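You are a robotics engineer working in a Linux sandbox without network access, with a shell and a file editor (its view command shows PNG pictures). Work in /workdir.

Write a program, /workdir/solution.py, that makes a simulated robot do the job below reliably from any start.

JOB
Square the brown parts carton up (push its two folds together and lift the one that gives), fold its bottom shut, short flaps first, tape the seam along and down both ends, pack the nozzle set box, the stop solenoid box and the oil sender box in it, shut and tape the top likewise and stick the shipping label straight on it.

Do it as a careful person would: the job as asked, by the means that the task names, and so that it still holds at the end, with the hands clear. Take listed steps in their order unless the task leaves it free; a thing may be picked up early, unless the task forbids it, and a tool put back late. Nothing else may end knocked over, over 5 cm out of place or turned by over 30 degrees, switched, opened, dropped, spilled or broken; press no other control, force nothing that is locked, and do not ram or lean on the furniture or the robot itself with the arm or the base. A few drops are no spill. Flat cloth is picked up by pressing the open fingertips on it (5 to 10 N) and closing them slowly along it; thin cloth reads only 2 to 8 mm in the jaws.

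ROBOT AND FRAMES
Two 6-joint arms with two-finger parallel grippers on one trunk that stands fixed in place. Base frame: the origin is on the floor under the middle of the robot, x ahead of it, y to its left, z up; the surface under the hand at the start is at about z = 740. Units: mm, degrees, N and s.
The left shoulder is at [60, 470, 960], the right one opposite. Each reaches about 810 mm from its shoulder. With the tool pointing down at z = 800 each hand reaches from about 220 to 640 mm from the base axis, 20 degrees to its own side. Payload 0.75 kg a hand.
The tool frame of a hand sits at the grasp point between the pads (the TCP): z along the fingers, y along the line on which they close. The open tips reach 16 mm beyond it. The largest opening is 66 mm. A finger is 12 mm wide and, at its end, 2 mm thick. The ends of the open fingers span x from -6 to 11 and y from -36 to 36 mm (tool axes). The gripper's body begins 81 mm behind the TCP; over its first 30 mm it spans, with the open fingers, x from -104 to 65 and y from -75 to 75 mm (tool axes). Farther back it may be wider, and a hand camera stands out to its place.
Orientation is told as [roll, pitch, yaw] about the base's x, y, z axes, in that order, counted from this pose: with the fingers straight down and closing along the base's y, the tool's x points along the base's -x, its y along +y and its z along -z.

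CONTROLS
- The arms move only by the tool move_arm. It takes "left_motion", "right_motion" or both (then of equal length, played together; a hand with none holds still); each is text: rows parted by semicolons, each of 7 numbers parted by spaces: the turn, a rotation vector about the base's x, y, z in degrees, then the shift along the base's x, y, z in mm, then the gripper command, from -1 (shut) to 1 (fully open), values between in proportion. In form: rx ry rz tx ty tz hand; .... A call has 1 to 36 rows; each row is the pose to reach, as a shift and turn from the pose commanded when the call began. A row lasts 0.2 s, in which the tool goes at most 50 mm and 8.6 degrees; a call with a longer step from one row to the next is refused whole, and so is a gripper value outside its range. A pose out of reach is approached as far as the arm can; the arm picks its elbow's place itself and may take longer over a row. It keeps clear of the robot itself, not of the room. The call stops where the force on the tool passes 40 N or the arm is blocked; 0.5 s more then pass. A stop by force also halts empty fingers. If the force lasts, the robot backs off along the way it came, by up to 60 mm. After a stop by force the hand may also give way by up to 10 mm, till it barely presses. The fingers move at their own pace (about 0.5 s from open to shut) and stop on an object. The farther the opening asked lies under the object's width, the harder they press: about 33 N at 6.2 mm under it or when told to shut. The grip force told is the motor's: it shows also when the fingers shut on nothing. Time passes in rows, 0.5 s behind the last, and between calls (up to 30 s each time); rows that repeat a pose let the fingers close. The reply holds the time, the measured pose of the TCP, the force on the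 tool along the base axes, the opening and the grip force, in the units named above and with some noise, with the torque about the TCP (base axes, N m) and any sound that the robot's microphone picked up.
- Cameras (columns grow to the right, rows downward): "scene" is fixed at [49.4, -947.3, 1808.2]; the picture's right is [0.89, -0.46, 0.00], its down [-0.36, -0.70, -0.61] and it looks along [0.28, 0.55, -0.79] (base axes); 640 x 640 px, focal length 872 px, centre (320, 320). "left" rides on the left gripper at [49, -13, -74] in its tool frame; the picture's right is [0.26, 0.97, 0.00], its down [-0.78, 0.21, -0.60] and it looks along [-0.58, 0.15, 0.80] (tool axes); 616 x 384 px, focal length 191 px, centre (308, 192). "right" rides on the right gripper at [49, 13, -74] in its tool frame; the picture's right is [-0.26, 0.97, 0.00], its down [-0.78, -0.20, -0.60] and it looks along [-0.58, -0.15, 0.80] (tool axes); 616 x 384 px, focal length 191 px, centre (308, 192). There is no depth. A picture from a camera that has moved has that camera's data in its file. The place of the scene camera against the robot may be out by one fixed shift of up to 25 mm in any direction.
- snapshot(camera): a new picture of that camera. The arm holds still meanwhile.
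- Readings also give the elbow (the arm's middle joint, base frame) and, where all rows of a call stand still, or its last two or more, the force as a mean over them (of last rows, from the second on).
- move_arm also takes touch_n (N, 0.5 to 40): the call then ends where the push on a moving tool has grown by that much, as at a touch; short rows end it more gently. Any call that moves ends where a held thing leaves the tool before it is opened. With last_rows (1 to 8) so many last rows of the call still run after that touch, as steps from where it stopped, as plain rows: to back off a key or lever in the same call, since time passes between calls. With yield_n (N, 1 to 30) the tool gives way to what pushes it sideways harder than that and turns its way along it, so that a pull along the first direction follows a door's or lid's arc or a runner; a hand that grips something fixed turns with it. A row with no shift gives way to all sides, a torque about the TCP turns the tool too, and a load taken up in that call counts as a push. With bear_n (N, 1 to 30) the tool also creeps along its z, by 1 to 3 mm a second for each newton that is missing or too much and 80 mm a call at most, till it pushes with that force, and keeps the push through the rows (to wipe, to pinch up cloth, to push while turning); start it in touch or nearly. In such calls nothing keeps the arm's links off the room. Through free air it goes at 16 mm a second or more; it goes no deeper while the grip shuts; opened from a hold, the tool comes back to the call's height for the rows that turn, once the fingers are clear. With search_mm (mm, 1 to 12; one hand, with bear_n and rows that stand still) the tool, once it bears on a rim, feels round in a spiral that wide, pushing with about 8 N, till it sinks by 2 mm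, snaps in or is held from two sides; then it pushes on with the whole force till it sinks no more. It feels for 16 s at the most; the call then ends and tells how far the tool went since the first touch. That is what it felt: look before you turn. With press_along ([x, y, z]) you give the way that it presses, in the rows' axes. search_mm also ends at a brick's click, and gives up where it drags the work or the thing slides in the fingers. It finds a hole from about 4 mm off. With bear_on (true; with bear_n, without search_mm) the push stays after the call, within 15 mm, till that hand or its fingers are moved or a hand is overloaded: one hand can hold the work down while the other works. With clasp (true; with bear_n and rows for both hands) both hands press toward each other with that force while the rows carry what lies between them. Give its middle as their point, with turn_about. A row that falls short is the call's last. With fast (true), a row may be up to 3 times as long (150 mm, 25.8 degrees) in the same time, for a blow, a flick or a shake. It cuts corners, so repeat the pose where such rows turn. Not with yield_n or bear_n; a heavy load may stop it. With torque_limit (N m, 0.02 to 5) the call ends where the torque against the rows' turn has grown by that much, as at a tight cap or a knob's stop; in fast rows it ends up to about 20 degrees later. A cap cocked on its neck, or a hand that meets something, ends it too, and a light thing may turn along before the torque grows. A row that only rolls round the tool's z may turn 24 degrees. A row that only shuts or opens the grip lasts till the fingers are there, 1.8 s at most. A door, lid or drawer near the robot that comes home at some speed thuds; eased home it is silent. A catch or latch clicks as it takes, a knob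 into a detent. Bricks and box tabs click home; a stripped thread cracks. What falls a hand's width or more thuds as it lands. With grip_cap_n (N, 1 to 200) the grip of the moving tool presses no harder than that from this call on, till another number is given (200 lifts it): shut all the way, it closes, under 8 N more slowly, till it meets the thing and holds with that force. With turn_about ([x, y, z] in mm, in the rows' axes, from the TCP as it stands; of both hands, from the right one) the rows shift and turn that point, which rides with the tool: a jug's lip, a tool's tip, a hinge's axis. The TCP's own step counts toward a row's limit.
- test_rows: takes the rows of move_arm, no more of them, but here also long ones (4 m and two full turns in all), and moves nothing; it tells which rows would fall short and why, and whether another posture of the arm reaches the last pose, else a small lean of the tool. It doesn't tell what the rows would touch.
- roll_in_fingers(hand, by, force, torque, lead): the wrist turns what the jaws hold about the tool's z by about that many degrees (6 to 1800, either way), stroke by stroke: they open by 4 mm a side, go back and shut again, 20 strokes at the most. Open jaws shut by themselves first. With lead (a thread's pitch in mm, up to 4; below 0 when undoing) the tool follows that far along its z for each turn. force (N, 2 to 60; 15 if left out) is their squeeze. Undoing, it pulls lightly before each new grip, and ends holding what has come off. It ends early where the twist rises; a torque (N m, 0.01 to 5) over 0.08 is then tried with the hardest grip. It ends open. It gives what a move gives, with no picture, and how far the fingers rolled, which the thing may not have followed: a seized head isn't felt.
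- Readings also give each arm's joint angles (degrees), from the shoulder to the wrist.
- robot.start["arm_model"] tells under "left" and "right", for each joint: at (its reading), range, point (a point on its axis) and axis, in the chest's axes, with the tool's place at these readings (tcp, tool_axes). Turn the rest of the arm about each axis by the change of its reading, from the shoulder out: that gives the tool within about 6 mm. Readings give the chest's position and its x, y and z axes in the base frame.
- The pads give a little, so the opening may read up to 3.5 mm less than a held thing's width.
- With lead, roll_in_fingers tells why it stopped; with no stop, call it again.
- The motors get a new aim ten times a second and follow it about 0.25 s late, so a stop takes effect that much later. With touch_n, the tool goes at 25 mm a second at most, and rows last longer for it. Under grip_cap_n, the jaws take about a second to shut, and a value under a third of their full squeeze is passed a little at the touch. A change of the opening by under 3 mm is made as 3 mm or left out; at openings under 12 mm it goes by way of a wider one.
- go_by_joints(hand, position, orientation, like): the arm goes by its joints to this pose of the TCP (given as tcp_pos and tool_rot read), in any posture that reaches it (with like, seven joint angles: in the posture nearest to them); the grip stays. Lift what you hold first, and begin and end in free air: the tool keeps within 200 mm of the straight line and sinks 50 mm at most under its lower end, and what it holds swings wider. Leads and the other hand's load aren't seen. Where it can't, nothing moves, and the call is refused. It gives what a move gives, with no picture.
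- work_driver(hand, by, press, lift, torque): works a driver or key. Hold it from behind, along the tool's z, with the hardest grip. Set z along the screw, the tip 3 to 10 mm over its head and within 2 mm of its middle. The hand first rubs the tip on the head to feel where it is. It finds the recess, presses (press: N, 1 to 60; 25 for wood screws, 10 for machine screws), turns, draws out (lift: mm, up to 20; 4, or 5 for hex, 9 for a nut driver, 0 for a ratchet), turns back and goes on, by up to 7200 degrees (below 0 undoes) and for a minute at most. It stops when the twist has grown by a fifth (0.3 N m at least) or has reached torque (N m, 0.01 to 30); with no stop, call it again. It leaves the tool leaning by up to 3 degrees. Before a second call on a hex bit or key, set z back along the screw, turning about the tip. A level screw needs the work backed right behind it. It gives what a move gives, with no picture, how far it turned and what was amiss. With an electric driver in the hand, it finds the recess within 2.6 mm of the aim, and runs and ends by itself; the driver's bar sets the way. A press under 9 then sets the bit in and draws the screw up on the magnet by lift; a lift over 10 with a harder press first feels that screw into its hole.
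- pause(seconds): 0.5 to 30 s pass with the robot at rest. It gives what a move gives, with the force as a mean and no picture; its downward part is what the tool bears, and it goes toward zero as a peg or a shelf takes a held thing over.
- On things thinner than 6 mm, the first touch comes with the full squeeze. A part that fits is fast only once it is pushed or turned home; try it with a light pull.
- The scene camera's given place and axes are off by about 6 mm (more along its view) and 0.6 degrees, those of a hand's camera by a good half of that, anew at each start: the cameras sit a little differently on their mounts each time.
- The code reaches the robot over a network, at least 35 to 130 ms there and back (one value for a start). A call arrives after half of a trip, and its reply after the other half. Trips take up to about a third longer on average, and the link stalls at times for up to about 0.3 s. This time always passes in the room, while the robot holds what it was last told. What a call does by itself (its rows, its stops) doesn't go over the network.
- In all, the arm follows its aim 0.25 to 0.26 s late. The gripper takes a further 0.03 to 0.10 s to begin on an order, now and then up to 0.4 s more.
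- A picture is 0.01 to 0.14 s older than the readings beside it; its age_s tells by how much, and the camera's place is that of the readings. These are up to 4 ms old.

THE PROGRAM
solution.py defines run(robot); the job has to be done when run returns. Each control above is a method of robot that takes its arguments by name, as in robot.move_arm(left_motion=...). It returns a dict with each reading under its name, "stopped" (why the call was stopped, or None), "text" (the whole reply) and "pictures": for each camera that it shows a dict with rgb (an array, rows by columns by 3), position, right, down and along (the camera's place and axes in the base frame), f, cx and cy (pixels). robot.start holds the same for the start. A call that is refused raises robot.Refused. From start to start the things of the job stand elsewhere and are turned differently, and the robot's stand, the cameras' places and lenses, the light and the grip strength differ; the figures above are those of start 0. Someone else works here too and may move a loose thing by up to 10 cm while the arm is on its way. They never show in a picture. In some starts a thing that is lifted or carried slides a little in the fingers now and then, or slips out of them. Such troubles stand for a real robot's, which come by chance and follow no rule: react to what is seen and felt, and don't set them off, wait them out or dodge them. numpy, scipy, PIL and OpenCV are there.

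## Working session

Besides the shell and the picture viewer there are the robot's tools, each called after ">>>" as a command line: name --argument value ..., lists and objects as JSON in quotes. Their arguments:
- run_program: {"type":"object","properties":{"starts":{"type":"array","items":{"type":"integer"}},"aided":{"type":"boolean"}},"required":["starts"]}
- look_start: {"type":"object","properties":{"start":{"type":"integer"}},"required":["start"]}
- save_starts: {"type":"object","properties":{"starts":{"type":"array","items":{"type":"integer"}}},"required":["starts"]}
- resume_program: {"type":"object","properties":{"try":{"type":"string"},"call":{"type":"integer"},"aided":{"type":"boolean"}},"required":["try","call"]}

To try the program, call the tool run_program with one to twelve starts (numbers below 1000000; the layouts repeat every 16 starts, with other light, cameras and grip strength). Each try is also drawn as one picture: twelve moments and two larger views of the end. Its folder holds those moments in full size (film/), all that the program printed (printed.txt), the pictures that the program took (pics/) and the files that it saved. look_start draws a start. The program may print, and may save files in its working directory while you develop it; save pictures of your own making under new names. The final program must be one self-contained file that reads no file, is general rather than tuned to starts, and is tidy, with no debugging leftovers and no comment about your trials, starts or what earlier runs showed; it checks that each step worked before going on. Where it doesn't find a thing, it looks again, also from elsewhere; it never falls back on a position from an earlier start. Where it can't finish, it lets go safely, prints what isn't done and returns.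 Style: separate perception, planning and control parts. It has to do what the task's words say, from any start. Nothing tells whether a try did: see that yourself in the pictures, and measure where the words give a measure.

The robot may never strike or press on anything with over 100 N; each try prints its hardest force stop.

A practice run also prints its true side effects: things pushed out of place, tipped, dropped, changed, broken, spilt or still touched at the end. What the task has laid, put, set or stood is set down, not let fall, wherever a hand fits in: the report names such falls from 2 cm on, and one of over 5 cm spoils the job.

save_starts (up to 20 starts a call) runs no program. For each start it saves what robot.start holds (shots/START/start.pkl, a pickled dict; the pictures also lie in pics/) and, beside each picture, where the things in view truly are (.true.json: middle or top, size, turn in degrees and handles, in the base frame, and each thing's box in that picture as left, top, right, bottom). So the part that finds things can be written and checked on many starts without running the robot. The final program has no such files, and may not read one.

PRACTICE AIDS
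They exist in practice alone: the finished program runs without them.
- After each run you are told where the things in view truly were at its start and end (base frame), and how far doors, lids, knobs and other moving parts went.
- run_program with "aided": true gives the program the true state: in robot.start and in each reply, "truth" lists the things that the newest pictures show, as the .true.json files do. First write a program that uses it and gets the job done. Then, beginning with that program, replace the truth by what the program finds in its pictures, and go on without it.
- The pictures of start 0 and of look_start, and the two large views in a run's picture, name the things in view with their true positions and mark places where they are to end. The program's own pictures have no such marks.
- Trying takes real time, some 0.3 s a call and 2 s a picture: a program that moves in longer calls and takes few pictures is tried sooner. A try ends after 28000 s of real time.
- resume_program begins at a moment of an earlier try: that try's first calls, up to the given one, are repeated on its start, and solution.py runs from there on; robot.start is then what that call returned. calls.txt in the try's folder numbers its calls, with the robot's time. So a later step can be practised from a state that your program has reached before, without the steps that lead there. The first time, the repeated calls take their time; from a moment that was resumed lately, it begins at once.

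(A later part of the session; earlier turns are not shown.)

```bash
cd /workdir; cat src/ctl.py; cat src/dev.py; cat dev/mk.sh
```

```text
# ======================================================================================
# Control
# ======================================================================================

ROWS_PER_CALL, ROW_SHIFT, ROW_TURN = 36, 49.0, 8.4


class Mishap(Exception):
    """Something has gone wrong that another try may put right."""


def between(a, b, share):
    """The pose that lies a share of the way from pose a to pose b."""
    return a[0] + (b[0] - a[0]) * share, from_rotvec(rotvec(b[1] @ a[1].T) * share) @ a[1]


def steps_needed(a, b, shift, angle):
    return max(1, math.ceil(norm(b[0] - a[0]) / shift), math.ceil(norm(rotvec(b[1] @ a[1].T)) / angle))


class Arm:
    """One arm: what it reads, where it is meant to be, and the command that brings it there."""

    def __init__(self, name, reply):
        self.name, self.offsets = name, np.zeros(6)
        self.read(reply)
        self.opening = min(FULL_OPENING, self.width)
        self.lead = vec(0, 0.1, 0.1, 0, 0, 0)
        self.rebase()

    def read(self, reply):
        R = from_rpy(reply[self.name + "_tool_rot"])
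        self.told = vec(*reply[self.name + "_tcp_pos"]) + TIP * R[:, 2], R
        self.force = vec(*reply[self.name + "_ft_force"])
        self.width = reply[self.name + "_gripper_width"]
        angles = reply[self.name + "_joint angles"]
        self.joints = nearest_joints(self.name, *self.told, vec(*angles[:2], *angles[3:])) + self.offsets
        self.p, self.R = forward_kinematics(self.name, self.joints)

    def correct(self, offsets):
        """From now on, poses are true ones: the joints stand by `offsets` off their readings."""
        self.joints, self.offsets = self.joints + offsets - self.offsets, offsets
        self.p, self.R = forward_kinematics(self.name, self.joints)
        self.rebase()

    def command_for(self, q, lead):
        sag, trail = joint_give(q)
        return forward_kinematics(self.name, q - self.offsets - sag + trail * lead)

    def rebase(self):
        """In free air: takes the pose as read for the goal, and infers the command from it."""
        self.goal, self.goal_joints = (self.p, self.R), self.joints
        self.command = self.command_for(self.joints, self.lead)

    def halted(self):
        """After a stop the robot commands the pose at which it stands."""
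        sag, trail = joint_give(self.joints)
        self.lead = np.clip(sag / trail, -1, 1)
        self.goal, self.goal_joints = (self.p, self.R), self.joints
        self.command = self.told

    def aim(self, pose):
        """The command for the next goal: each joint is led by as much as friction holds it back."""
        q = nearest_joints(self.name, *pose, self.goal_joints)
        self.lead = np.clip(self.lead + (q - self.goal_joints) / 0.12, -1, 1)
        self.goal, self.goal_joints = pose, q
        return self.command_for(q, self.lead)

    def lag(self):
        return self.goal[0] - self.p


class Rig:
    """Both arms and the cameras. A waypoint is (position, orientation, opening); None keeps a part."""

    def __init__(self, robot):
        self.robot, self.reply = robot, robot.start
        self.arms = {name: Arm(name, robot.start) for name in HANDS}
        self.left, self.right = self.arms["left"], self.arms["right"]

    def take(self, reply):
        self.reply = reply
        for arm in self.arms.values():
            arm.read(reply)

    def shoot(self, *cameras):
        arms = {name: (arm.joints - arm.offsets, arm.width) for name, arm in self.arms.items()}
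        return [Shot(camera, self.robot.snapshot(camera=camera)["pictures"][camera], arms) for camera in cameras]

    def move(self, left=None, right=None, step=40.0, swing=7.0, dwell=0, free=False, **options):
        """Straight moves through waypoints, `step` mm and `swing` degrees a row. False if cut short."""
        routes = {name: route if isinstance(route, list) else [route]
                  for name, route in (("left", left), ("right", right)) if route is not None}
        last = {name: (*self.arms[name].goal, self.arms[name].opening) for name in routes}
        paths = {name: [] for name in routes}
        for i in range(max(map(len, routes.values()))):
            ends = {}
            for name, route in routes.items():
                given = (*route[min(i, len(route) - 1)], None, None)
                ends[name] = tuple(old if new is None else new for new, old in zip(given, last[name]))
            n = max(steps_needed(last[name], ends[name], step, swing) for name in routes)
            for name, end in ends.items():
                paths[name] += [(*between(last[name], end, k / n), end[2]) for k in range(1, n + 1)]
            last = ends
        return self.follow({name: path + path[-1:] * dwell for name, path in paths.items()}, free, **options)

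    def travel(self, left=None, right=None):
        """A move through free air in which every joint turns evenly."""
        ends = {name: end for name, end in (("left", left), ("right", right)) if end is not None}
        lines, n = {}, 1
        for name, end in ends.items():
            first = self.arms[name].goal_joints
            lines[name] = first, easy_joints(name, end[0], end[1]) - first
            poses = [forward_kinematics(name, first + lines[name][1] * k / 12) for k in range(13)]
            n = max(n, *(steps_needed(a, b, 44 / 12, 7.6 / 12) for a, b in zip(poses, poses[1:])))
        return self.follow({name: [(*forward_kinematics(name, first + change * k / n), ends[name][2])
                                   for k in range(1, n + 1)] for name, (first, change) in lines.items()}, True)

    def settle(self, tolerance=1.5, **poses):
        """In free air: corrects until the hands read the given poses."""
        for _ in range(4):
            if all(norm(self.arms[name].p - pose[0]) < tolerance for name, pose in poses.items()):
                return
            self.move(free=True, **poses)

    def press(self, hand, pose, way, lag, most=25.0):
        """Moves through a pose and on along a way till the hand trails by `lag`. Gives how far on that was."""
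        depth = lag
        while self.move(step=4, dwell=1, **{hand: (pose[0] + depth * way, *pose[1:])}) and depth < most:
            missing = lag - self.arms[hand].lag() @ way
            if missing < 1.5:
                break
            depth += min(missing, lag)
        return depth

    def follow(self, paths, free, **options):
        """Plays rows of poses. Only a stop for something that left the fingers is passed over."""
        while any(paths.values()):
            rows, owners = {name: [] for name in paths}, []
            last = {name: self.arms[name].command for name in paths}
            for i in range(len(next(iter(paths.values())))):
                aims = {name: self.arms[name].aim(path[i][:2]) for name, path in paths.items()}
                n = max(steps_needed(last[name], aims[name], ROW_SHIFT, ROW_TURN) for name in paths)
                for name, aim in aims.items():
                    rows[name] += [(*between(last[name], aim, k / n), paths[name][i][2]) for k in range(1, n + 1)]
                last, owners = aims, owners + [i] * n
            played = len(owners)
            for first in range(0, len(owners), ROWS_PER_CALL):
                if not self.send({name: part[first:first + ROWS_PER_CALL] for name, part in rows.items()}, options):
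                    slip = re.search(r"row (\d+).*left the tool", self.reply["stopped"] or "")
                    if not slip:
                        return False
                    played = min(played, first + int(slip[1]))
                    break
            paths = {name: path[owners[played - 1] + 1:] for name, path in paths.items()}
        if free:
            for name in paths:
                self.arms[name].rebase()
        return True

    def send(self, rows, options):
        motions = {}
        for name, part in rows.items():
            p0, R0 = self.arms[name].command
            motions[name + "_motion"] = ";".join(
                " ".join("%.3f" % v for v in (*rotvec(R @ R0.T), *(p - p0 - TIP * (R - R0)[:, 2]),
                                              2 * opening / FULL_OPENING - 1)) for p, R, opening in part)
        self.take(self.robot.move_arm(**motions, **options))
        stop = self.reply["stopped"]
        done = not stop and "out of reach" not in self.reply["text"]
        for name, part in rows.items():
            arm = self.arms[name]
            arm.command, arm.opening = part[-1][:2], part[-1][2]
            if not done:
                arm.halted()
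        if stop and "left the tool" not in stop and "touch_n" not in options:
            raise Mishap("a hand has run into something")
        return done


# ---- dev only
import pickle, time
np.set_printoptions(precision=1,suppress=True,linewidth=150)
_LOG=open('log.txt','w')
def log(*a):
    _LOG.write(' '.join(str(x) for x in a)+'\n'); _LOG.flush()
def fm(v,k=0): return ','.join('%.*f'%(k,x) for x in v)
_N=[0]; TRUTH={}; _SHOTS=open('shots.pkl','wb')
_send0=Rig.send
def _send(s,rows,options):
    ok=_send0(s,rows,options); _N[0]+=1
    if not ok: log('  STOP#%d'%_N[0],str(s.reply['stopped'])[:70],[l[:160] for l in s.reply['text'].split('\n') if 'out of reach' in l])
    snd=[l for l in s.reply['text'].split('\n') if 'sound' in l.lower() or 'heard' in l.lower()]
    if snd: log('  SND#%d'%_N[0],snd)
    return ok
Rig.send=_send
_aim0=Arm.aim; _W={}
def _aim(s,pose):
    c=_aim0(s,pose); q=s.goal_joints-s.offsets; sl=reach_left(s.name,*pose)
    if (sl<6 or (q<JOINT_RANGE[:,0]+1).any() or (q>JOINT_RANGE[:,1]-1).any()) and _W.get(s.name)!=_N[0]:
        _W[s.name]=_N[0]; log('  IKWARN#%d'%_N[0],s.name,q.round(),round(sl))
    return c
Arm.aim=_aim
def _shoot(s,*cams):
    arms={n:(a.joints-a.offsets,a.width) for n,a in s.arms.items()}; out=[]
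    for c in cams:
        rep=s.robot.snapshot(camera=c); _N[0]+=1; d=rep['pictures'][c]; out.append(Shot(c,d,arms))
        T={t['name'].replace('brown parts ',''):t for t in rep.get('truth',[])}
        for t in T.values(): t['n']=_N[0]
        TRUTH.update(T)
        pickle.dump((_N[0],c,{**d,'rgb':cv2.imencode('.png',d['rgb'])[1]},arms,T),_SHOTS); _SHOTS.flush()
    return out
Rig.shoot=_shoot
def show(r,tag='',hands='lr'):
    o='#%d %s'%(_N[0],tag)
    for a in r.arms.values():
        if a.name[0] in hands: o+=' |%s p%s e%s F%s w%.0f'%(a.name[0],fm(a.p),fm(-a.lag()),fm(a.force),a.width)
    log(o)
def truth(r,cam='scene'):
    if cam: r.shoot(cam)
    return {k:t for k,t in TRUTH.items() if t['n']>=_N[0]-(0 if cam else 2)}
def state(r,cam='scene',watch=('carton',)):
    T=truth(r,cam); o=[]
    for n,t in T.items():
        if 'now' in t and ('flap' in n and abs(t['now'])>2 or 'left wall' in n): o.append('%s=%.0f'%(''.join(w[0] for w in n.split()[1:]),t['now']))
    for n in watch:
        if n in T: o.append('%s(%d,%d,%d)y%dt%d'%(n.split()[-1].upper(),*T[n]['centre'],T[n]['yaw'],T[n]['tilt']))
    log('    ',' '.join(sorted(o))); return T

def dbg(s,tag='',cam='scene'):
    show(s.rig,tag); state(s.rig,cam)
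def _wrap(cls,name,after=None,res=True):
    f=getattr(cls,name) if cls else globals()[name]
    def g(*a,**k):
        r=f(*a,**k)
        log('#%d'%_N[0],name,*[x.split()[0] if isinstance(x,str) else '%s/%d/%d/%d/%d'%(x[0][0],*x[1:]) for x in a if isinstance(x,(str,Hold))],*([fm(r) if isinstance(r,(np.ndarray,LabelHold)) else r] if res else []),after(r,*a) if after else ''); return r
    setattr(cls,name,g) if cls else globals().__setitem__(name,g)
TN={CARTON:'carton',GUN:'blue tape gun',LABEL:'shipping label'}
def perr(name,p):
    t=TRUTH.get(TN.get(name,name))
    if t is None or p is None: return ''
    return 'err %s,%.0f'%(fm(p[:2]-t['centre'][:2]),wrap(p[2]-t['yaw']-90*(name==LABEL),180))+(' tilt%d'%t['tilt'] if name in BOXES and t['tilt']>3 else '')
import sys, types, traceback
_M=sys.modules['sol']=types.ModuleType('sol')
for _k,_c in list(globals().items()):
    if isinstance(_c,type) and _c.__module__==__name__: _c.__module__='sol'; setattr(_M,_k,_c)
def true_carton(s):
    if not TRUTH: return ''
    n=max(t['n'] for t in TRUTH.values()); T={k:t for k,t in TRUTH.items() if t['n']>=n-2}
    W={k.split()[1]:vec(*t['centre']) for k,t in T.items() if k.endswith('wall')}
    if 'carton' in T: W['front']=vec(*T['carton']['centre'])
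    o=''
    if 'front' in W and 'back' in W: o='%s,%.0f'%(fm(((W['front']+W['back'])/2)[:2]),wrap(heading(W['front']-W['back'])+90,180))
    elif 'left' in W and 'right' in W: o='%s,%.0f'%(fm(((W['left']+W['right'])/2)[:2]),wrap(heading(W['left']-W['right']),180))
    side='bottom' if s.top>900 or s.standing is None else 'top'
    return 'true '+o+' '+' '.join(sorted('%s%.0f'%(k.split()[1][0] if 'flap' in k else 'w',t['now']) for k,t in T.items() if side+' flap' in k or k.endswith('left wall')))
def boxes(s):
    m=s.mouth; return ' '.join('%s(%s)y%dt%d'%(n[:4],fm(m.local(vec(*TRUTH[n]['centre']))),wrap(TRUTH[n]['yaw']-m.yaw-90,180),TRUTH[n]['tilt']) for n in BOXES if n in TRUTH and TRUTH[n]['n']>_N[0]-4 and norm(m.local(vec(*TRUTH[n]['centre']))[:2])<120)
def label_truth(s):
    t=TRUTH.get('shipping label'); m=s.mouth
    return 'true %s y%.0f t%d'%(fm(m.local(vec(*t['centre']))),wrap(t['yaw']+90-m.yaw,180),t['tilt']) if t else ''
def roll_dbg(s,gun,step):
    m=s.mouth; a=s.right; T=truth(s.rig); g=T.get('blue tape gun'); o=''
    if g and 'handles' in g:
        c=m.local(vec(*g['centre'])); d=m.local(vec(*g['handles'][0]))-c
        lean=math.degrees(math.atan2(d[0],d[2]))+10.66; side=math.degrees(math.asin(d[1]/94.6))
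        G=turn(X,-side)@np.column_stack([-Z,X,-Y])@turn(Z,-lean); o='true %s lean %.0f side %.0f'%(fm(c+G@GUN_ROLLER),lean,side)
    log('#%d'%_N[0],' roll',fm(step),'read',fm(m.local(a.p+a.R@gun.roller)),o,'F',fm(a.force@m.R),'C',fm(m.local(vec(*T['carton']['centre']))) if 'carton' in T else '')
def _mishap(s,text):
    Exception.__init__(s,text); log('  MISHAP#%d'%_N[0],text,'<',*['%s:%d'%(f.name,f.lineno) for f in traceback.extract_stack()[:-1] if f.name not in ('move','follow','send','g','_send','<lambda>')][-2:])
Mishap.__init__=_mishap
_wrap(Worker,'locate',lambda r,s,n:perr(n,r)); _wrap(Worker,'glance',lambda r,s,n,*h:perr(n,r))
_wrap(Worker,'sees_standing',lambda r,s,*a:(fm(s.standing) if r else 'NOT SEEN')+' '+true_carton(s),False)
_wrap(None,'see_tube',lambda r,s,*a:fm(s.tube)+' '+true_carton(s),False)
_wrap(None,'see_tipped',lambda r,s,*a:fm(s.tipped) if r else 'NOT SEEN',False)
_wrap(None,'take_box',lambda r,s,n,h:'w%.0f'%s.rig.arms[h.hand].width,False)
_wrap(None,'find_held_gun'); _wrap(None,'is_taped'); _wrap(None,'is_packed',lambda r,s,n:boxes(s)); _wrap(None,'label_hold')
_wrap(None,'aim_label',lambda r,s,h:fm(r-label_place(s.mouth))+' '+label_truth(s),False); _wrap(None,'find_stuck_label',lambda r,p,place,t:fm(r-place) if r is not None else None,False)
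_press0=Rig.press
def _press(s,hand,pose,way,lag,most=25.0):
    d=_press0(s,hand,pose,way,lag,most)
    if lag>=10: log('#%d'%_N[0],'press',hand[0],'lag%d depth%.0f F%.0f'%(lag,d,-s.arms[hand].force@way))
    return d
Rig.press=_press
class Stop(Exception): pass
def trace(w,cams=('scene',),info=None,n=999):
    """snapshot and log after every call, in the mouth's frame"""
    send=Rig.send; left=[n]
    def g(s,rows,options):
        try: return send(s,rows,options)
        finally:
            m=w.mouth if w.standing is not None else Frame((0,0,0),0); k=_N[0]; s.shoot(*cams)
            fn=[f for f in traceback.extract_stack() if f.name not in ('move','follow','send','g','_send','_press','press','travel','settle','both','roll','hop','rise')][-1]
            log('#%d'%k,fn.name[:8],*['%s p%s e%s F%s w%.0f'%(h[0],fm(m.local(a.p)),fm(-a.lag()@m.R),fm(a.force@m.R),a.width) for h,a in s.arms.items() if h in rows],info(w) if info else true_carton(w))
            left[0]-=1
            if left[0]<=0: Rig.send=send; raise Unfinished('trace over')
    Rig.send=g
def gun_truth(w):
    g=TRUTH.get('blue tape gun'); m=w.mouth
    if not g or 'handles' not in g or g['n']<_N[0]-1: return ''
    c=m.local(vec(*g['centre'])); d=m.local(vec(*g['handles'][0]))-c
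    lean=math.degrees(math.atan2(d[0],d[2]))+10.66; side=math.degrees(math.asin(d[1]/94.6))
    G=turn(X,-side)@np.column_stack([-Z,X,-Y])@turn(Z,-lean); return 'roller %s l%.0f s%.0f'%(fm(c+G@GUN_ROLLER),lean,side)
def drive(robot,resume=None,last=99,hook=None,only=None):
    w=Worker(robot); first=0
    if resume:
        run,first=resume; d=pickle.load(open('/workdir/runs/%s/ck%d.pkl'%(run,first),'rb'))
        _N[0]=d.pop('_N'); w.__dict__.update(d); w.rig.robot=robot; w.rig.reply=robot.start
    if hook: hook(w)
    steps=STEPS
    if only: steps=(steps*3)[:first]+[(f.__name__,f) for f in only]
    for i in range(first,len(steps)+1):
        w.put_down=None; w.rig.robot=None; rep=w.rig.reply; w.rig.reply=None
        pickle.dump({**w.__dict__,'_N':_N[0]},open('ck%d.pkl'%i,'wb')); w.rig.robot=robot; w.rig.reply=rep
        log('== ck%d @%d t=%s'%(i,_N[0],rep.get('t')),getattr(steps[i][1],'__name__','pack') if i<len(steps) else 'END')
        if i>last or i==len(steps): break
        try: steps[i][1](w)
        except (Unfinished,Mishap) as e: log('UNFINISHED',e); break
        except Exception: log(traceback.format_exc()[-900:]); break
        if i==0: log('#',*[n[:3]+' '+fm(p)+' '+perr(n,p)+' |' for n,p in w.poses.items()],fm(w.taping_place),fm(w.packing_place))
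        if i==15: log('#',label_truth(w))
        if i==16: w.hop()
    return w
#!/bin/bash
# build an experiment: stdin is appended to the libs
cd /workdir; cat src/geo.py src/things.py src/see.py src/plan.py src/ctl.py $(ls src/job.py 2>/dev/null) src/dev.py "$@" - > solution.py; python3 -m py_compile solution.py
```

```bash
cd /workdir; sed -n 325,450p src/job.py
```

```text
    worker.hop(left=fold_stop(carton, -115, 70), right=fold_lifter(carton, angle, -25, 40))
    worker.rig.move(left=[fold_stop(carton, -112, 10), fold_stop(carton, -100, 0)],
                    right=[fold_lifter(carton, angle, -18, -3), fold_lifter(carton, angle, 0, -3)], step=8)


def overbend(worker, carton, angle):
    """Leans the opening carton well past square, since card springs back."""
    move = worker.rig.move
    move(right=[fold_lifter(carton, a, -1, 3) for a in np.linspace(angle, 92, 7)[1:]], step=8)
    move(right=[fold_lifter(carton, 92, -1, 1, 3), top_presser(carton, 92, 7)], swing=3, dwell=1)
    move(left=[fold_stop(carton, -114, 25), fold_stop(carton, -170, worker.clear_level - TABLE)], free=True)
    move(right=[top_presser(carton, a, 7) for a in (100, 112, 124, 132, 137)], step=8, dwell=15)
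    move(right=[top_presser(carton, *step) for step in ((128, 3), (114, 0), (102, -6), (96, -50))], step=8, free=True)


def see_tube(worker, *places):
    """Finds the carton as it lies on the table, however far it is open."""
    guesses = [vec(*place[:3], angle) for place in places for angle in (3, 30, 60, 90)]
    worker.tube = worker.look((*places[0][:2], TABLE + 70), lambda pictures: find_tube(pictures, guesses))
    if worker.tube is None:
        worker.tube = vec(*worker.locate(CARTON), 0)
    worker.poses[CARTON] = worker.tube[:3]


def square_carton(worker):
    for attempt in attempts("the carton doesn't open", 9):
        angle = 0 if worker.tube is None else worker.tube[3]
        if angle < 12:
            slide_flat_carton(worker)
        carton = on_bench(worker.poses[CARTON])
        with worker.careful():
            if angle < 12:
                crack_open(worker, carton, FOLD_LEVEL + (0, 1.5, -1.5)[attempt % 3])
            else:
                take_fold(worker, carton, angle)
            overbend(worker, carton, 36 if angle < 12 else angle)
        see_tube(worker, worker.poses[CARTON])
        if worker.tube[3] > 85:
            return


# ======================================================================================
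# The job: turning the carton
# ======================================================================================

def stand_upturned(worker):
    """Takes the lying carton by its upper wall and stands it on its top flaps."""
    move, goal, worker.top = worker.rig.move, worker.taping_place, UPTURNED_TOP
    for _ in attempts("the carton doesn't stand bottom up"):
        tube = on_bench(worker.tube)
        with worker.careful():
            worker.hop(right=tube_grip(tube, -25, 80, 38))
            move(right=[tube_grip(tube, -20, 15, 28), tube_grip(tube, -8, 5, 24)], free=True)
            move(right=[tube_grip(tube, 50, -6, 22), tube_grip(tube, 80, -3, 12), tube_grip(tube, 82)], step=15, free=True)
            worker.rig.settle(right=tube_grip(tube, 82))
            move(right=(None, None, 0), dwell=4)
            worker.put_down = functools.partial(worker.lower, "right")
            move(right=upturning_way(tube, goal), step=22, swing=6, free=True)
            move(right=wall_grip(goal, -6), step=5, dwell=1)
            move(right=wall_grip(goal, -2, 36), dwell=2)
            worker.put_down = None
            move(right=wall_grip(goal, 110, 36), step=25, free=True)
        if worker.sees_standing(UPTURNED_TOP, [vec(*goal, *OPEN)]):
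            return
        see_tube(worker, worker.tube)


def see_tipped(worker, guess):
    worker.tipped = worker.look((*guess[:2], TABLE + 100), lambda pictures: find_tipped_carton(pictures, guess))
    return worker.tipped is not None


def tip_over(worker):
    """Clasps the carton by its sides and turns it on to an end, with its open top towards the robot."""
    for _ in attempts("the carton doesn't tip over"):
        bench = on_bench(worker.standing)
        both = functools.partial(worker.both, clasper, bench)
        with worker.careful():
            worker.hop(**{hand: clasper(bench, hand, -58, 230, 105, 0) for hand in HANDS})
            both((-58, 140, 92, 0), free=True)
            worker.rig.settle(**{hand: clasper(bench, hand, -58, 140, 86, 0) for hand in HANDS})
            both((-58, 140, 69, 0), step=4)
            worker.put_down = functools.partial(worker.lower, *HANDS)
            both((-58, 165, 69, 0), step=10)
            both(*((-58 + 73 * k, 165 + 60 * sin(180 * k) + 18 * k, 69, 90 * k) for k in np.linspace(0, 1, 13)[1:]), swing=8)
            both((15, 157, 69, 90), step=4)
            worker.put_down = None
            both((15, 160, 92, 90), step=8, free=True)
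            both((15, 300, 120, 90), free=True)
        if see_tipped(worker, vec(*bench.at(-3, 0)[:2], bench.yaw)):
            return
        worker.see_carton()


def stand_upright(worker):
    """Takes the tipped carton by its upper wall and stands it on its bottom."""
    move, goal = worker.rig.move, worker.packing_place
    for _ in attempts("the carton doesn't stand on its bottom"):
        bench = on_bench(worker.tipped)
        with worker.careful():
            worker.hop(right=end_grip(bench, -40, 55, 30, 50))
            move(right=end_grip(bench, -22, 0, 10, 50), free=True)
            move(right=[end_grip(bench, 20, 0, 5, 50), end_grip(bench, 70, 0, 0, 50)], step=15, free=True)
            worker.rig.settle(right=end_grip(bench, 82, 0, 0, 50))
            move(right=(None, None, 0), dwell=4)
            worker.put_down = functools.partial(worker.lower, "right")
            move(right=righting_way(bench, goal), step=20, swing=5, free=True)
            move(right=upright_grip(goal, -3), step=5, dwell=1)
            move(right=upright_grip(goal, -1, 32), dwell=2)
            worker.put_down = None
            move(right=upright_grip(goal, 125, 32), step=25, free=True)
        if worker.sees_standing(UPRIGHT_TOP, [vec(*goal, *OPEN)]):
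            return
        if not see_tipped(worker, worker.tipped):
            raise Unfinished("the carton has fallen over")


# ======================================================================================
# The job: folding the flaps
# ======================================================================================

def fold_ends(worker):
    """Pushes both short flaps in and creases them against their walls; by those, draws the carton to its place."""
    gap = 29 if worker.top == UPRIGHT_TOP else 0
    pinch = 3 + 0.9 * gap, -30, gap
    for attempt in attempts("the short flaps don't stay folded", 4):
```

```bash
cd /workdir; cat src/plan.py
```

```text
# ======================================================================================
# Planning: reach and room
# ======================================================================================

HAND_POINTS = filled(HAND_BODY)
FINGER_POINTS = filled(finger_wedges(0)[:1])


def facing(bearing, pitch=0.0):
    """The tool pointing down, pitched forward along a bearing."""
    return turn(Z, bearing) @ turn(Y, -pitch) @ TOOL_DOWN


def within_reach(hand, p, R, spare=25.0):
    short = spare - reach_left(hand, p, R)
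    return p + max(short, 0) * unit(SHOULDER[hand] + WRIST_TO_TIP * R[:, 2] - p)


def lifted(pose, by):
    return (pose[0] + by * Z, *pose[1:])


def raised(hand, pose, level):
    """The pose brought up to a level, and in towards the shoulder if it would be out of reach there."""
    p, R = vec(*pose[0][:2], max(level, pose[0][2])), pose[1]
    wrist = p - WRIST_TO_TIP * R[:, 2] - SHOULDER[hand]
    spare = math.sqrt((UPPER_ARM + FOREARM - 15) ** 2 - wrist[2] ** 2) - norm(wrist[:2])
    return (p + min(spare, 0) * unit(wrist * (1, 1, 0)), *pose[1:])


def strain(hand, pose):
    """Zero for a pose that the arm takes with ease; grows towards and beyond its limits."""
    q = inverse_kinematics(hand, *pose[:2])
    beyond = np.maximum(JOINT_RANGE[:, 0] + 12 - q, q - JOINT_RANGE[:, 1] + 12).clip(0).sum()
    return max(0.0, 25 - reach_left(hand, *pose[:2])) + 2 * beyond + max(0.0, 15 - q[4])


def hand_points(pose):
    finger = FINGER_POINTS + Y * pose[2] / 2
    return placed(np.vstack([HAND_POINTS, finger, finger * (1, -1, 1)]), *pose[:2])


class Obstacle(Frame):
    """An upright block that stands on the table, widened all round by a radius."""

    def __init__(self, pose, xs, ys, top, radius=0.0):
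        super().__init__((*pose[:2], 0), pose[2])
        self.low, self.high, self.top, self.radius = vec(xs[0], ys[0]), vec(xs[1], ys[1]), top, radius

    def distance(self, points):
        local = self.local(points)
        aside = np.maximum(self.low - local[:, :2], local[:, :2] - self.high)
        aside = np.hypot(*aside.clip(0).T) + aside.max(axis=1).clip(None, 0) - self.radius
        above = local[:, 2] - self.top
        return float((np.hypot(aside.clip(0), above.clip(0)) + np.maximum(aside, above).clip(None, 0)).min())


ROBOT_STAND = Obstacle((0, 0, 0), (-300, 180), (-900, 900), 820)
BACK_OF_BENCH = Obstacle((0, 0, 0), (690, 1500), (-900, 900), 1100)


def obstacles_of(name, pose):
    if name in BOXES:
        _, length, width, height = BOXES[name]
        return [Obstacle(pose, (-length / 2, length / 2), (-width / 2, width / 2), TABLE + height)]
    if name == GUN:
        return [Obstacle(pose, (-153, -15), (-32, -3), 786), Obstacle(pose, (37, 37), (7, 7), 797, 55),
                Obstacle(pose, (70, 142), (-52, -30), 797, 14)]
    if name == LABEL:
        return [Obstacle(pose, (-27, 93), (-59, 59), 820), Obstacle(pose, (-51, 0), (-32, 32), 820)]
    return [Obstacle(pose, (-99, 241), (-122, 122), TABLE + 12)]


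def room_of(poses, *names):
    return [ROBOT_STAND, BACK_OF_BENCH] + [part for name in names for part in obstacles_of(name, poses[name])]


def crowding(points, room, margin=15.0):
    return sum(max(0.0, margin - obstacle.distance(points)) for obstacle in room)


def cheapest(options, *costs):
    """The option with the least sum of costs, and that sum. Later costs are reckoned only where they may matter."""
    best = None, np.inf
    for total, option in sorted(((costs[0](option), option) for option in options), key=lambda pair: pair[0]):
        for cost in costs[1:]:
            total += cost(option) if total < best[1] else 0
        if total < best[1]:
            best = option, total
    return best


def product(*ranges):
    return list(itertools.product(*ranges))


def on_bench(pose, z=TABLE):
    return Frame((*pose[:2], z), pose[2])


# ======================================================================================
# Planning: looking
# ======================================================================================

def viewpoint(hand, target, bearing, pitch, distance):
    """A pose from which the hand's camera sees the target clear of the fingers."""
    R = facing(bearing, pitch)
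    p = vec(*target) - R @ (vec(49, 0, -90) + distance * vec(-sin(13), 0, cos(13)))
    return within_reach(hand, p, R), R, FULL_OPENING


# For each hand: the target's x and y, the bearing, the pitch and the distance.
SURVEY = [((330, 200, 0, 0, 440), (330, -330, 0, 0, 440)),
          ((540, 150, 0, 18, 470), (520, -380, 0, 15, 450)),
          ((400, 100, 45, 10, 400), (420, -380, -50, 10, 400)),
          ((430, 20, -45, 15, 420), (420, -170, 45, 15, 420)),
          ((400, -30, -90, 20, 420), (400, -220, 90, 20, 400)),
          ((420, -100, -75, 42, 520), (420, -120, 70, 40, 500))]


REST = {"left": (vec(300, 330, 1010), TOOL_DOWN, FULL_OPENING), "right": (vec(300, -400, 1010), TOOL_DOWN, FULL_OPENING)}


def survey_poses(variant=0):
    return [{hand: viewpoint(hand, (x + 25 * variant, y, TABLE), bearing, pitch, distance + 30 * variant)
             for hand, (x, y, bearing, pitch, distance) in zip(HANDS, pair)} for pair in SURVEY]


def side_views(target, variant=0):
    """Both hands look at a target from their own sides."""
    bearing, pitch, distance = ((65, 30, 400), (40, 30, 400), (85, 42, 430))[variant % 3]
    return {hand: viewpoint(hand, target - MIRROR[hand] * 30 * Y, MIRROR[hand] * bearing, pitch, distance)
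            for hand in HANDS}


# ======================================================================================
# Planning: squaring the carton
# ======================================================================================

FOLD_LEVEL = 7.8


def flat_presser(carton):
    """The open right hand, upright over the fold on which the flat carton turns most easily."""
    return carton.at(103, 0, 10), facing(carton.yaw + 90), FULL_OPENING


def fold_stop(carton, u, z, tilt=20.0):
    """The shut left fingertips beside the fold that stays down, given by their front and their lowest edge."""
    R = tool_axes(carton.x * sin(tilt) - Z * cos(tilt), carton.y)
    return carton.at(u - 2.3 * cos(tilt), 0, z + 8.4 * sin(tilt)), R, 0


def astride_fold(carton, tilt):
    return tool_axes(-carton.x * sin(tilt) - Z * cos(tilt), Z * sin(tilt) - carton.x * cos(tilt))


def fold_lifter(carton, angle, squeeze, z, tilt=25.0):
    """The open right hand with its lower fingertip on the fold that gives, once that has risen to an angle."""
    R = astride_fold(carton, tilt)
    tip = carton.at(100 + 140 * cos(angle) - squeeze, 0, z + 140 * sin(angle) + 2 * sin(tilt))
    return tip + R[:, 1] * FULL_OPENING / 2, R, FULL_OPENING


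def top_presser(carton, angle, press):
    """From there the hand leans over, so that its other fingertip bears on the upper wall instead."""
    R = astride_fold(carton, -9)
    return carton.at(36 + 140 * cos(angle), 0, 7.5 + 140 * sin(angle) - press) - R[:, 1] * FULL_OPENING / 2, R, FULL_OPENING


def tube_grip(carton, depth, rise=0.0, pitch=0.0, opening=FULL_OPENING):
    """The right hand level along the lying carton, astride its upper wall, `depth` past the flap's edge."""
    return carton.at(15, depth - 122, 145 + rise), turn(carton.x, -pitch) @ tool_axes(carton.y, -Z), opening


def wall_grip(pose, lift, opening=0.0):
    """That same grip once the carton stands on the edges of its top flaps."""
    return on_bench(pose, UPTURNED_TOP).at(-15, -HALF_WIDTH, FLAP - HALF_CARD - 82 + lift), facing(pose[2]), opening


def upturning_way(tube, goal):
    return [tube_grip(tube, 82, 55, 0, 0), tube_grip(tube, 96, 125, 35, 0), tube_grip(tube, 125, 120, 75, 0),
            raised("right", wall_grip(goal, 55), 0), wall_grip(goal, 15)]


def squaring_poses(carton):
    return [("left", fold_stop(carton, -113, 0)), ("left", fold_stop(carton, -95, 0)),
            ("right", fold_lifter(carton, 0, -12, 0)), ("right", fold_lifter(carton, 45, -25, 0)),
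            ("right", top_presser(carton, 135, 5)), ("right", flat_presser(carton)),
            ("right", tube_grip(carton, 82)), ("right", tube_grip(carton, -12, 3, 24))]


FLAT_POINTS = filled(FLAT_SOLIDS)
LEANING_POINTS = np.array([(-104 - k, v, k) for k in range(0, 101, 12) for v in range(-122, 123, 15)], float)


def flat_way(start, end, count):
    """Poses of the flat carton as it is slid and turned about its middle."""
    a, b = (on_bench(pose).at(71, 0) for pose in (start, end))
    middles = [Frame(a + (b - a) * share, start[2] + wrap(end[2] - start[2]) * share)
               for share in np.linspace(0, 1, count + 1)[1:]]
    return [vec(*middle.at(-71, 0)[:2], middle.yaw) for middle in middles]


def squaring_space(start, end):
    return np.vstack([*(on_bench(pose).place(FLAT_POINTS) for pose in flat_way(start, end, 4)),
                      on_bench(end).place(LEANING_POINTS),
                      *(hand_points(pose) for _, pose in squaring_poses(on_bench(end)))])


def in_the_way(name, pose, space, margin=10.0):
    return any(part.distance(space) < margin for part in obstacles_of(name, pose))


def squaring_place(poses):
    """Where the flat carton is best squared: the feeder stays, the boxes and the gun can be moved aside."""
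    def clearing(place):
        space = squaring_space(start, place)
        return crowding(space, room_of(poses, LABEL), 20) + 12 * in_the_way(GUN, poses[GUN], space, 16) \
            + sum(5 * in_the_way(name, poses[name], space, 12) for name in BOXES)

    start = tuple(poses[CARTON])
    places = [start] + product(range(355, 440, 15), range(-220, 26, 12), range(-114, -49, 8))
    return vec(*cheapest(places, lambda v: 0.1 * abs(v[0] - 400) + 0.5 * abs(v[2] + 90) + 0.02 * abs(v[1] - start[1]),
                         lambda v: 6 * (v != start) + sum(strain(*pose) for pose in squaring_poses(on_bench(v))),
                         clearing)[0])


# ======================================================================================
# Planning: moving the boxes
# ======================================================================================

Hold = collections.namedtuple("Hold", "hand flip pitch roll offset")
ROLLS = (0, -9, 9, -18, 18)


def box_grip(name, pose, hold, back=0.0, lift=0.0, opening=FULL_OPENING):
    """The hand astride a box, or `back` from there along the fingers."""
    width, height = BOXES[name][2:]
    R = turn(Z, pose[2] + hold.flip) @ turn(X, hold.roll) @ facing(0, hold.pitch)
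    along = hold.offset * cos(hold.flip)
    return on_bench(pose).at(along, 0, height - 0.4 * width + lift) - back * R[:, 2], R, opening


def box_points(name, pose, lift=0.0):
    return filled([box_model(name)(pose)[0][1]]) + lift * Z


def grip_cost(name, pose, hold, room):
    grip = box_grip(name, pose, hold)
    cost = strain(hold.hand, grip) + strain(hold.hand, box_grip(name, pose, hold, 70)) / 2
    if cost > 60:
        return 2 * cost
    points = hand_points(grip)
    return cost + 2 * crowding(points, room, 8) + 2 * max(0.0, TABLE + 4 - points[:, 2].min())


def holds_for(name, pose, room, count):
    """The best few ways to take a box, each with its cost."""
    length = BOXES[name][1]
    holds = [Hold(*values) for values in product(HANDS, (0, 180), range(-45, 46, 15), ROLLS, (0, -length / 5, length / 5))]
    holds = [hold for hold in holds if reach_left(hold.hand, *box_grip(name, pose, hold)[:2]) > 0]
    rated = [(0.15 * abs(hold.pitch) + 0.7 * abs(hold.roll) + 0.2 * abs(hold.offset)
              + grip_cost(name, pose, hold, room), hold) for hold in holds]
    return [pair for hand in HANDS for flip in (0, 180)
            for pair in sorted(pair for pair in rated if pair[1][:2] == (hand, flip))[:count]]


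def carrying_places(name, start, end, hold):
    """Poses of a box from start to end, turning the way that the wrist can."""
    joints = [inverse_kinematics(hold.hand, *box_grip(name, pose, hold._replace(roll=0))[:2]) for pose in (start, end)]
    twist = np.diff([MIRROR[hold.hand] * (q[0] - q[5]) for q in joints])[0]
    change = vec(*(end - start)[:2], twist + wrap(end[2] - start[2] - twist))
    return [start + change * share for share in np.linspace(0, 1, 9)]


def plan_carry(name, poses, room, spot_cost):
    """A hold and a spot for a box: what costs least of taking it, carrying it, setting it down and having it there."""
    def way_strain(hold, spot):
        places = carrying_places(name, start, vec(*spot), hold)
        return max(strain(hold.hand, box_grip(name, place, hold._replace(roll=0), lift=22)) for place in places)

    start, holds = poses[name], holds_for(name, poses[name], room, 2)
    spots = product(range(280, 581, 30), range(-120, 301, 30), range(-180, 180, 45))
    cost_there = functools.lru_cache(None)(lambda spot: spot_cost(spot) + 2 * crowding(box_points(name, spot), room, 22))
    (_, hold), spot = cheapest(product(holds, spots),
                               lambda o: o[0][0] + 0.02 * norm(start[:2] - o[1][:2]) + 0.02 * abs(wrap(start[2] - o[1][2])),
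                               lambda o: cost_there(o[1]),
                               lambda o: grip_cost(name, o[1], o[0][1]._replace(roll=0), room),
                               lambda o: way_strain(o[0][1], o[1]))[0]
    return hold, vec(*spot)


def carrying_way(name, start, end, hold, room):
    """Hand poses from the lift to above the spot, as low as the room allows."""
    places = carrying_places(name, start, end, hold)
    for lift in (22, 65, 100, 205):
        way = [box_grip(name, place, hold._replace(roll=0), lift=lift, opening=0) for place in places]
        points = [box_points(name, place, lift) for place in places] + [hand_points(pose) for pose in way]
        if all(obstacle.distance(np.vstack(points)) > 8 for obstacle in room[2:]):
            break
    return [raised(hold.hand, pose, 0) for pose in way]


def parking_cost(name, space):
    def cost(spot):
        box, top = obstacles_of(name, spot)[0], vec(*spot[:2], TABLE + 20)
        return 4 * max(0.0, 15 - box.distance(space)) + 0.3 * max(0.0, 25 - reach_left("left", top, TOOL_DOWN))
    return cost


# ======================================================================================
# Planning: flaps. `mouth` is the frame on top of the walls, its x along the seam and away from the robot.
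# ======================================================================================

def end_folder(mouth, hand, inside, height, opening):
    """A hand across its end of the carton, with the inner finger that far inside the wall."""
    side = MIRROR[hand]
    p = mouth.at(side * (HALF_LENGTH - inside + opening / 2), side * 22, height)
    return p, facing(mouth.yaw + side * 90, 12), opening


def side_folder(mouth, hand, inside, height, tilt=22.0, opening=50.0):
    """A hand on its own side of the carton, with both fingertips along the long flap."""
    side = MIRROR[hand]
    return mouth.at(0, side * (inside - HALF_WIDTH), height), facing(mouth.yaw - side * 90, -tilt), opening


def seam_holder(mouth, along, height):
    """The left hand from the near end, a fingertip on each long flap."""
    return mouth.at(along, 0, height), facing(mouth.yaw, 40), 60


def edge_holder(mouth, aside, height, tilt=55.0):
    """The left hand from its side, pressing on the flap beside the tape."""
    return mouth.at(30, aside, height), facing(mouth.yaw - 90, tilt), 40


# ======================================================================================
# Planning: the tape gun
# ======================================================================================

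TAPE_TAIL = 40.0


def gun_grip(pose, back=0.0, lift=0.0, opening=50.0):
    R = facing(pose[2], 34)
    return on_bench(pose, GUN_LEVEL + lift).place(GUN_GRIP) + (TIP - back) * R[:, 2], R, opening


def handy(pose):
    """The gun's pose, turned about its handle just enough that the wrist never straightens on the way down to it."""
    def turned(angle):
        about = Frame(on_bench(pose).place(GUN_GRIP), pose[2] + angle)
        return vec(*about.place(-GUN_GRIP)[:2], about.yaw)

    def awkwardness(angle):
        joints = np.abs([inverse_kinematics("right", *gun_grip(turned(angle), lift=lift)[:2]) for lift in range(-10, 121, 10)])
        return 10 * max(0.0, 7 - joints[:, 4].min()) + 3 * max(0.0, joints[:, 5].max() - 166)

    return turned(cheapest(range(-16, 17, 2), abs, awkwardness)[0])


def gun_parking(pose, space):
    """The nearest place to the right at which the gun is out of the way."""
    spots = [pose - (0, shift, 0) for shift in range(40, 301, 20)]
    return next((spot for spot in spots if not in_the_way(GUN, spot, space, 35)), spots[-1])


class HeldGun:
    """Poses of the right hand that put the gun's roller somewhere."""

    def __init__(self, slip):
        origin, self.axes = gun_in_hand(slip)
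        self.roller = origin + self.axes @ GUN_ROLLER

    def hand_pose(self, roller, axes):
        R = axes @ self.axes.T
        return roller - R @ self.roller, R, 0

    def rolling(self, mouth, along, height, lean, swing=0.0):
        """The roller over the seam, the handle leaning away from the robot by `lean`."""
        return self.hand_pose(mouth.at(along, 0, height),
                              turn(Z, mouth.yaw + swing) @ np.column_stack([-Z, X, -Y]) @ turn(Z, -lean))

    def through_straight_wrist(self, mouth, along, height):
        """Poses that lean the gun towards the robot through the one pose at which the wrist can turn over."""
        def bend(v):
            q = inverse_kinematics("right", *self.rolling(mouth, along, height, *v)[:2])
            return q[4] * cos(q[3]), q[4] * sin(q[3])

        lean, swing = least_squares(bend, (-45, 0)).x
        return [self.rolling(mouth, along, height, lean + more, swing) for more in (15, 4, -4, -12)]


def gun_showings(mouth):
    """Poses in which the left camera sees the gun's face against the table, and then its edge along the seam."""
    gun = HeldGun(np.zeros(6))
    return [dict(right=gun.hand_pose(vec(616, -251, 864), turn(Z, 35)), left=viewpoint("left", (490, -260, 860), -70, 40, 420)),
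            dict(right=gun.rolling(mouth, 95, 75, 0), left=viewpoint("left", mouth.at(105, 0, 130), mouth.yaw - 8, 50, 270))]


def tape_views(mouth):
    """Pairs of poses from which both ends of the carton and its seam are seen."""
    near_end, far_end = mouth.at(-HALF_LENGTH, 0, -40), mouth.at(HALF_LENGTH, 0, -40)
    return [dict(left=viewpoint("left", near_end, -60, 25, 370), right=viewpoint("right", far_end, 95, 35, 260)),
            dict(left=viewpoint("left", near_end, -20, 35, 260), right=viewpoint("right", far_end, 115, 40, 300))]


# ======================================================================================
# Planning: turning the carton over, and packing it
# ======================================================================================

def clasper(bench, hand, along, height, gap, turned):
    """A shut hand, nearly level, on its own side wall. Both roll together to turn the carton end over end."""
    side = -MIRROR[hand]
    R = tool_axes(-side * bench.y * cos(5) - Z * sin(5), side * bench.x)
    R = turn(R[:, 2], -side * (turned + 12)) @ R
    return bench.at(along, side * gap, height) - 3 * R[:, 0], R, 0


def end_grip(bench, depth, rise=0.0, pitch=0.0, opening=0.0):
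    """The right hand astride the upper end wall of the tipped carton, `depth` past the flap's edge."""
    p = bench.at(depth - 118, 0, 2 * HALF_LENGTH + HALF_CARD + rise)
    return p, turn(bench.y, pitch) @ tool_axes(bench.x, -Z), opening


def upright_grip(pose, lift, opening=0.0):
    """That same grip once the carton stands on its bottom."""
    return on_bench(pose, UPRIGHT_TOP).at(HALF_LENGTH, 0, -19 + lift), facing(pose[2] + 90), opening


def righting_way(bench, goal):
    return [end_grip(bench, 82, 45), end_grip(bench, 110, 95, 35), end_grip(bench, 170, 65, 75),
            upright_grip(goal, 55), upright_grip(goal, 15)]


# The boxes lie side by side across the carton. For each: how far along it, and how far the hand leans to get there.
PLACES = {"nozzle set box": (-55, 19), "stop solenoid box": (0, 0), "oil sender box": (53, -18)}
PACKING_PITCH = -10


def packing_hold(name, pose, room):
    """The best way for the left hand to take a box such that it fits into the carton with it, and its cost."""
    holds = [Hold("left", *values, BOXES[name][1] / 6) for values in product((0, 180), PACKING_PITCH + vec(0, 7, -7), ROLLS)]
    return cheapest(holds, lambda hold: 0.7 * abs(hold.pitch - PACKING_PITCH) + 0.7 * abs(hold.roll),
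                    lambda hold: grip_cost(name, pose, hold, room))


def in_carton(name, mouth, hold, lift, opening=0.0):
    along, lean = PLACES[name]
    pose = (*mouth.at(along, 0)[:2], mouth.yaw + 90)
    lift += 4 * HALF_CARD + BOXES[name][2] / 2 * abs(sin(lean))
    return box_grip(name, pose, Hold("left", 0, PACKING_PITCH, lean, hold.offset), lift=lift, opening=opening)


def inside_view(mouth):
    return viewpoint("left", mouth.at(0, 0, -60), mouth.yaw - 90, -8, 330)


def standing_obstacle(pose):
    return Obstacle(pose, (-106, 106), (-140, 140), UPTURNED_TOP)


# ======================================================================================
# Planning: the label
# ======================================================================================

LabelHold = collections.namedtuple("LabelHold", "tilt swing")
LABEL_ASIDE = 35.0


def label_grip(pose, level, hold, back=0.0, opening=0.0):
    """The left hand nearly level at the label's free end, swung away from the feeder, a finger on each face."""
    fingers = turn(Z, pose[2] + hold.swing) @ vec(0, -cos(hold.tilt), -sin(hold.tilt))
    return on_bench(pose, level).place(LABEL_GRIP) - back * fingers, tool_axes(fingers, -Z), opening


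def label_hold(pose):
    """The levellest hold for which the arm has reach and room."""
    def awkwardness(hold):
        grips = [label_grip(pose, LABEL_LEVEL + lift, hold, back, 30) for lift, back in ((0, 0), (0, 30), (20, 60))]
        points = filled([solid for grip in grips for solid in arm_solids("left", *grip)[3:]])
        return sum(strain("left", grip) for grip in grips) + 2 * crowding(points, [ROBOT_STAND], 8)

    holds = [LabelHold(*values) for values in product((8, 14, 20), (15, 8, 25))]
    return cheapest(holds, lambda hold: hold.tilt + 0.7 * abs(hold.swing - 15), awkwardness)[0]


def label_view(pose):
    return viewpoint("right", on_bench(pose, LABEL_LEVEL).at(-30, 0), 60, 50, 330)


def label_place(mouth):
    """On the left flap, in line with the seam."""
    return vec(*mouth.at(0, LABEL_ASIDE)[:2], mouth.yaw)


def held_label_views(mouth):
    return [viewpoint("right", mouth.at(0, LABEL_ASIDE), mouth.yaw + bearing, pitch, distance)
            for bearing, pitch, distance in ((90, 50, 260), (110, 35, 280), (70, 35, 280))]


def corrected(place, seen):
    """The pose to aim at, given that aiming at `place` has brought a thing to `seen`."""
    wanted = on_bench(place)
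    return vec(*wanted.place(on_bench(seen).local(wanted.origin))[:2], place[2] + wrap(place[2] - seen[2]))


def label_rest(hold):
    """How far over the carton the fingertips are when the lower finger meets its edge."""
    return 17 - 26 * sin(hold.tilt)


def label_presser(mouth, along, height, opening):
    return mouth.at(along, LABEL_ASIDE, height), facing(mouth.yaw + 90, 20), opening


# ======================================================================================
# Planning: where the standing carton is worked on
# ======================================================================================

STANDING_POINTS = filled([block((-106, 106), (-76, 76), (0, 50, 100))])
GUN_POINTS = filled([block((100, 160), (-32, 32), (35, 100)), block((160, 265), (-32, 32), (90, 150))])


def taping_place(poses):
    room = room_of(poses, GUN, LABEL)
    return vec(*cheapest(product(range(352, 363, 5), range(-84, -59, 8), (-20,)), lambda v: abs(v[0] - 362) + 0.2 * abs(v[1] + 68),
                         lambda v: crowding(on_bench(v).place(np.vstack([STANDING_POINTS, GUN_POINTS])), room, 18))[0])


def packing_place(poses):
    def reach(place):
        mouth = on_bench(place, UPRIGHT_TOP)
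        packing = [in_carton(name, mouth, Hold("left", 0, 0, 0, BOXES[name][1] / 6), lift) for name in BOXES for lift in (0, 150)]
        return sum(strain("left", pose) for pose in packing) + strain("right", end_folder(mouth, "right", -16, 88, 6))

    room = room_of(poses, GUN, LABEL)
    return vec(*cheapest(product(range(322, 351, 7), range(-60, 11, 10), (-20, -10)), lambda v: 0.2 * abs(v[0] - 350) + 0.1 * v[1],
                         reach, lambda v: 3 * crowding(on_bench(v).place(STANDING_POINTS), room, 25))[0])


def work_space(taping, packing):
    """Points over the part of the table that the carton and the hands around it take up."""
    return np.vstack([on_bench(taping).place(filled([block((-135, 165), (-200, 110), (0, 40))])),
                      on_bench(packing).place(filled([block((-125, 125), (-100, 165), (0, 40))]))])
```

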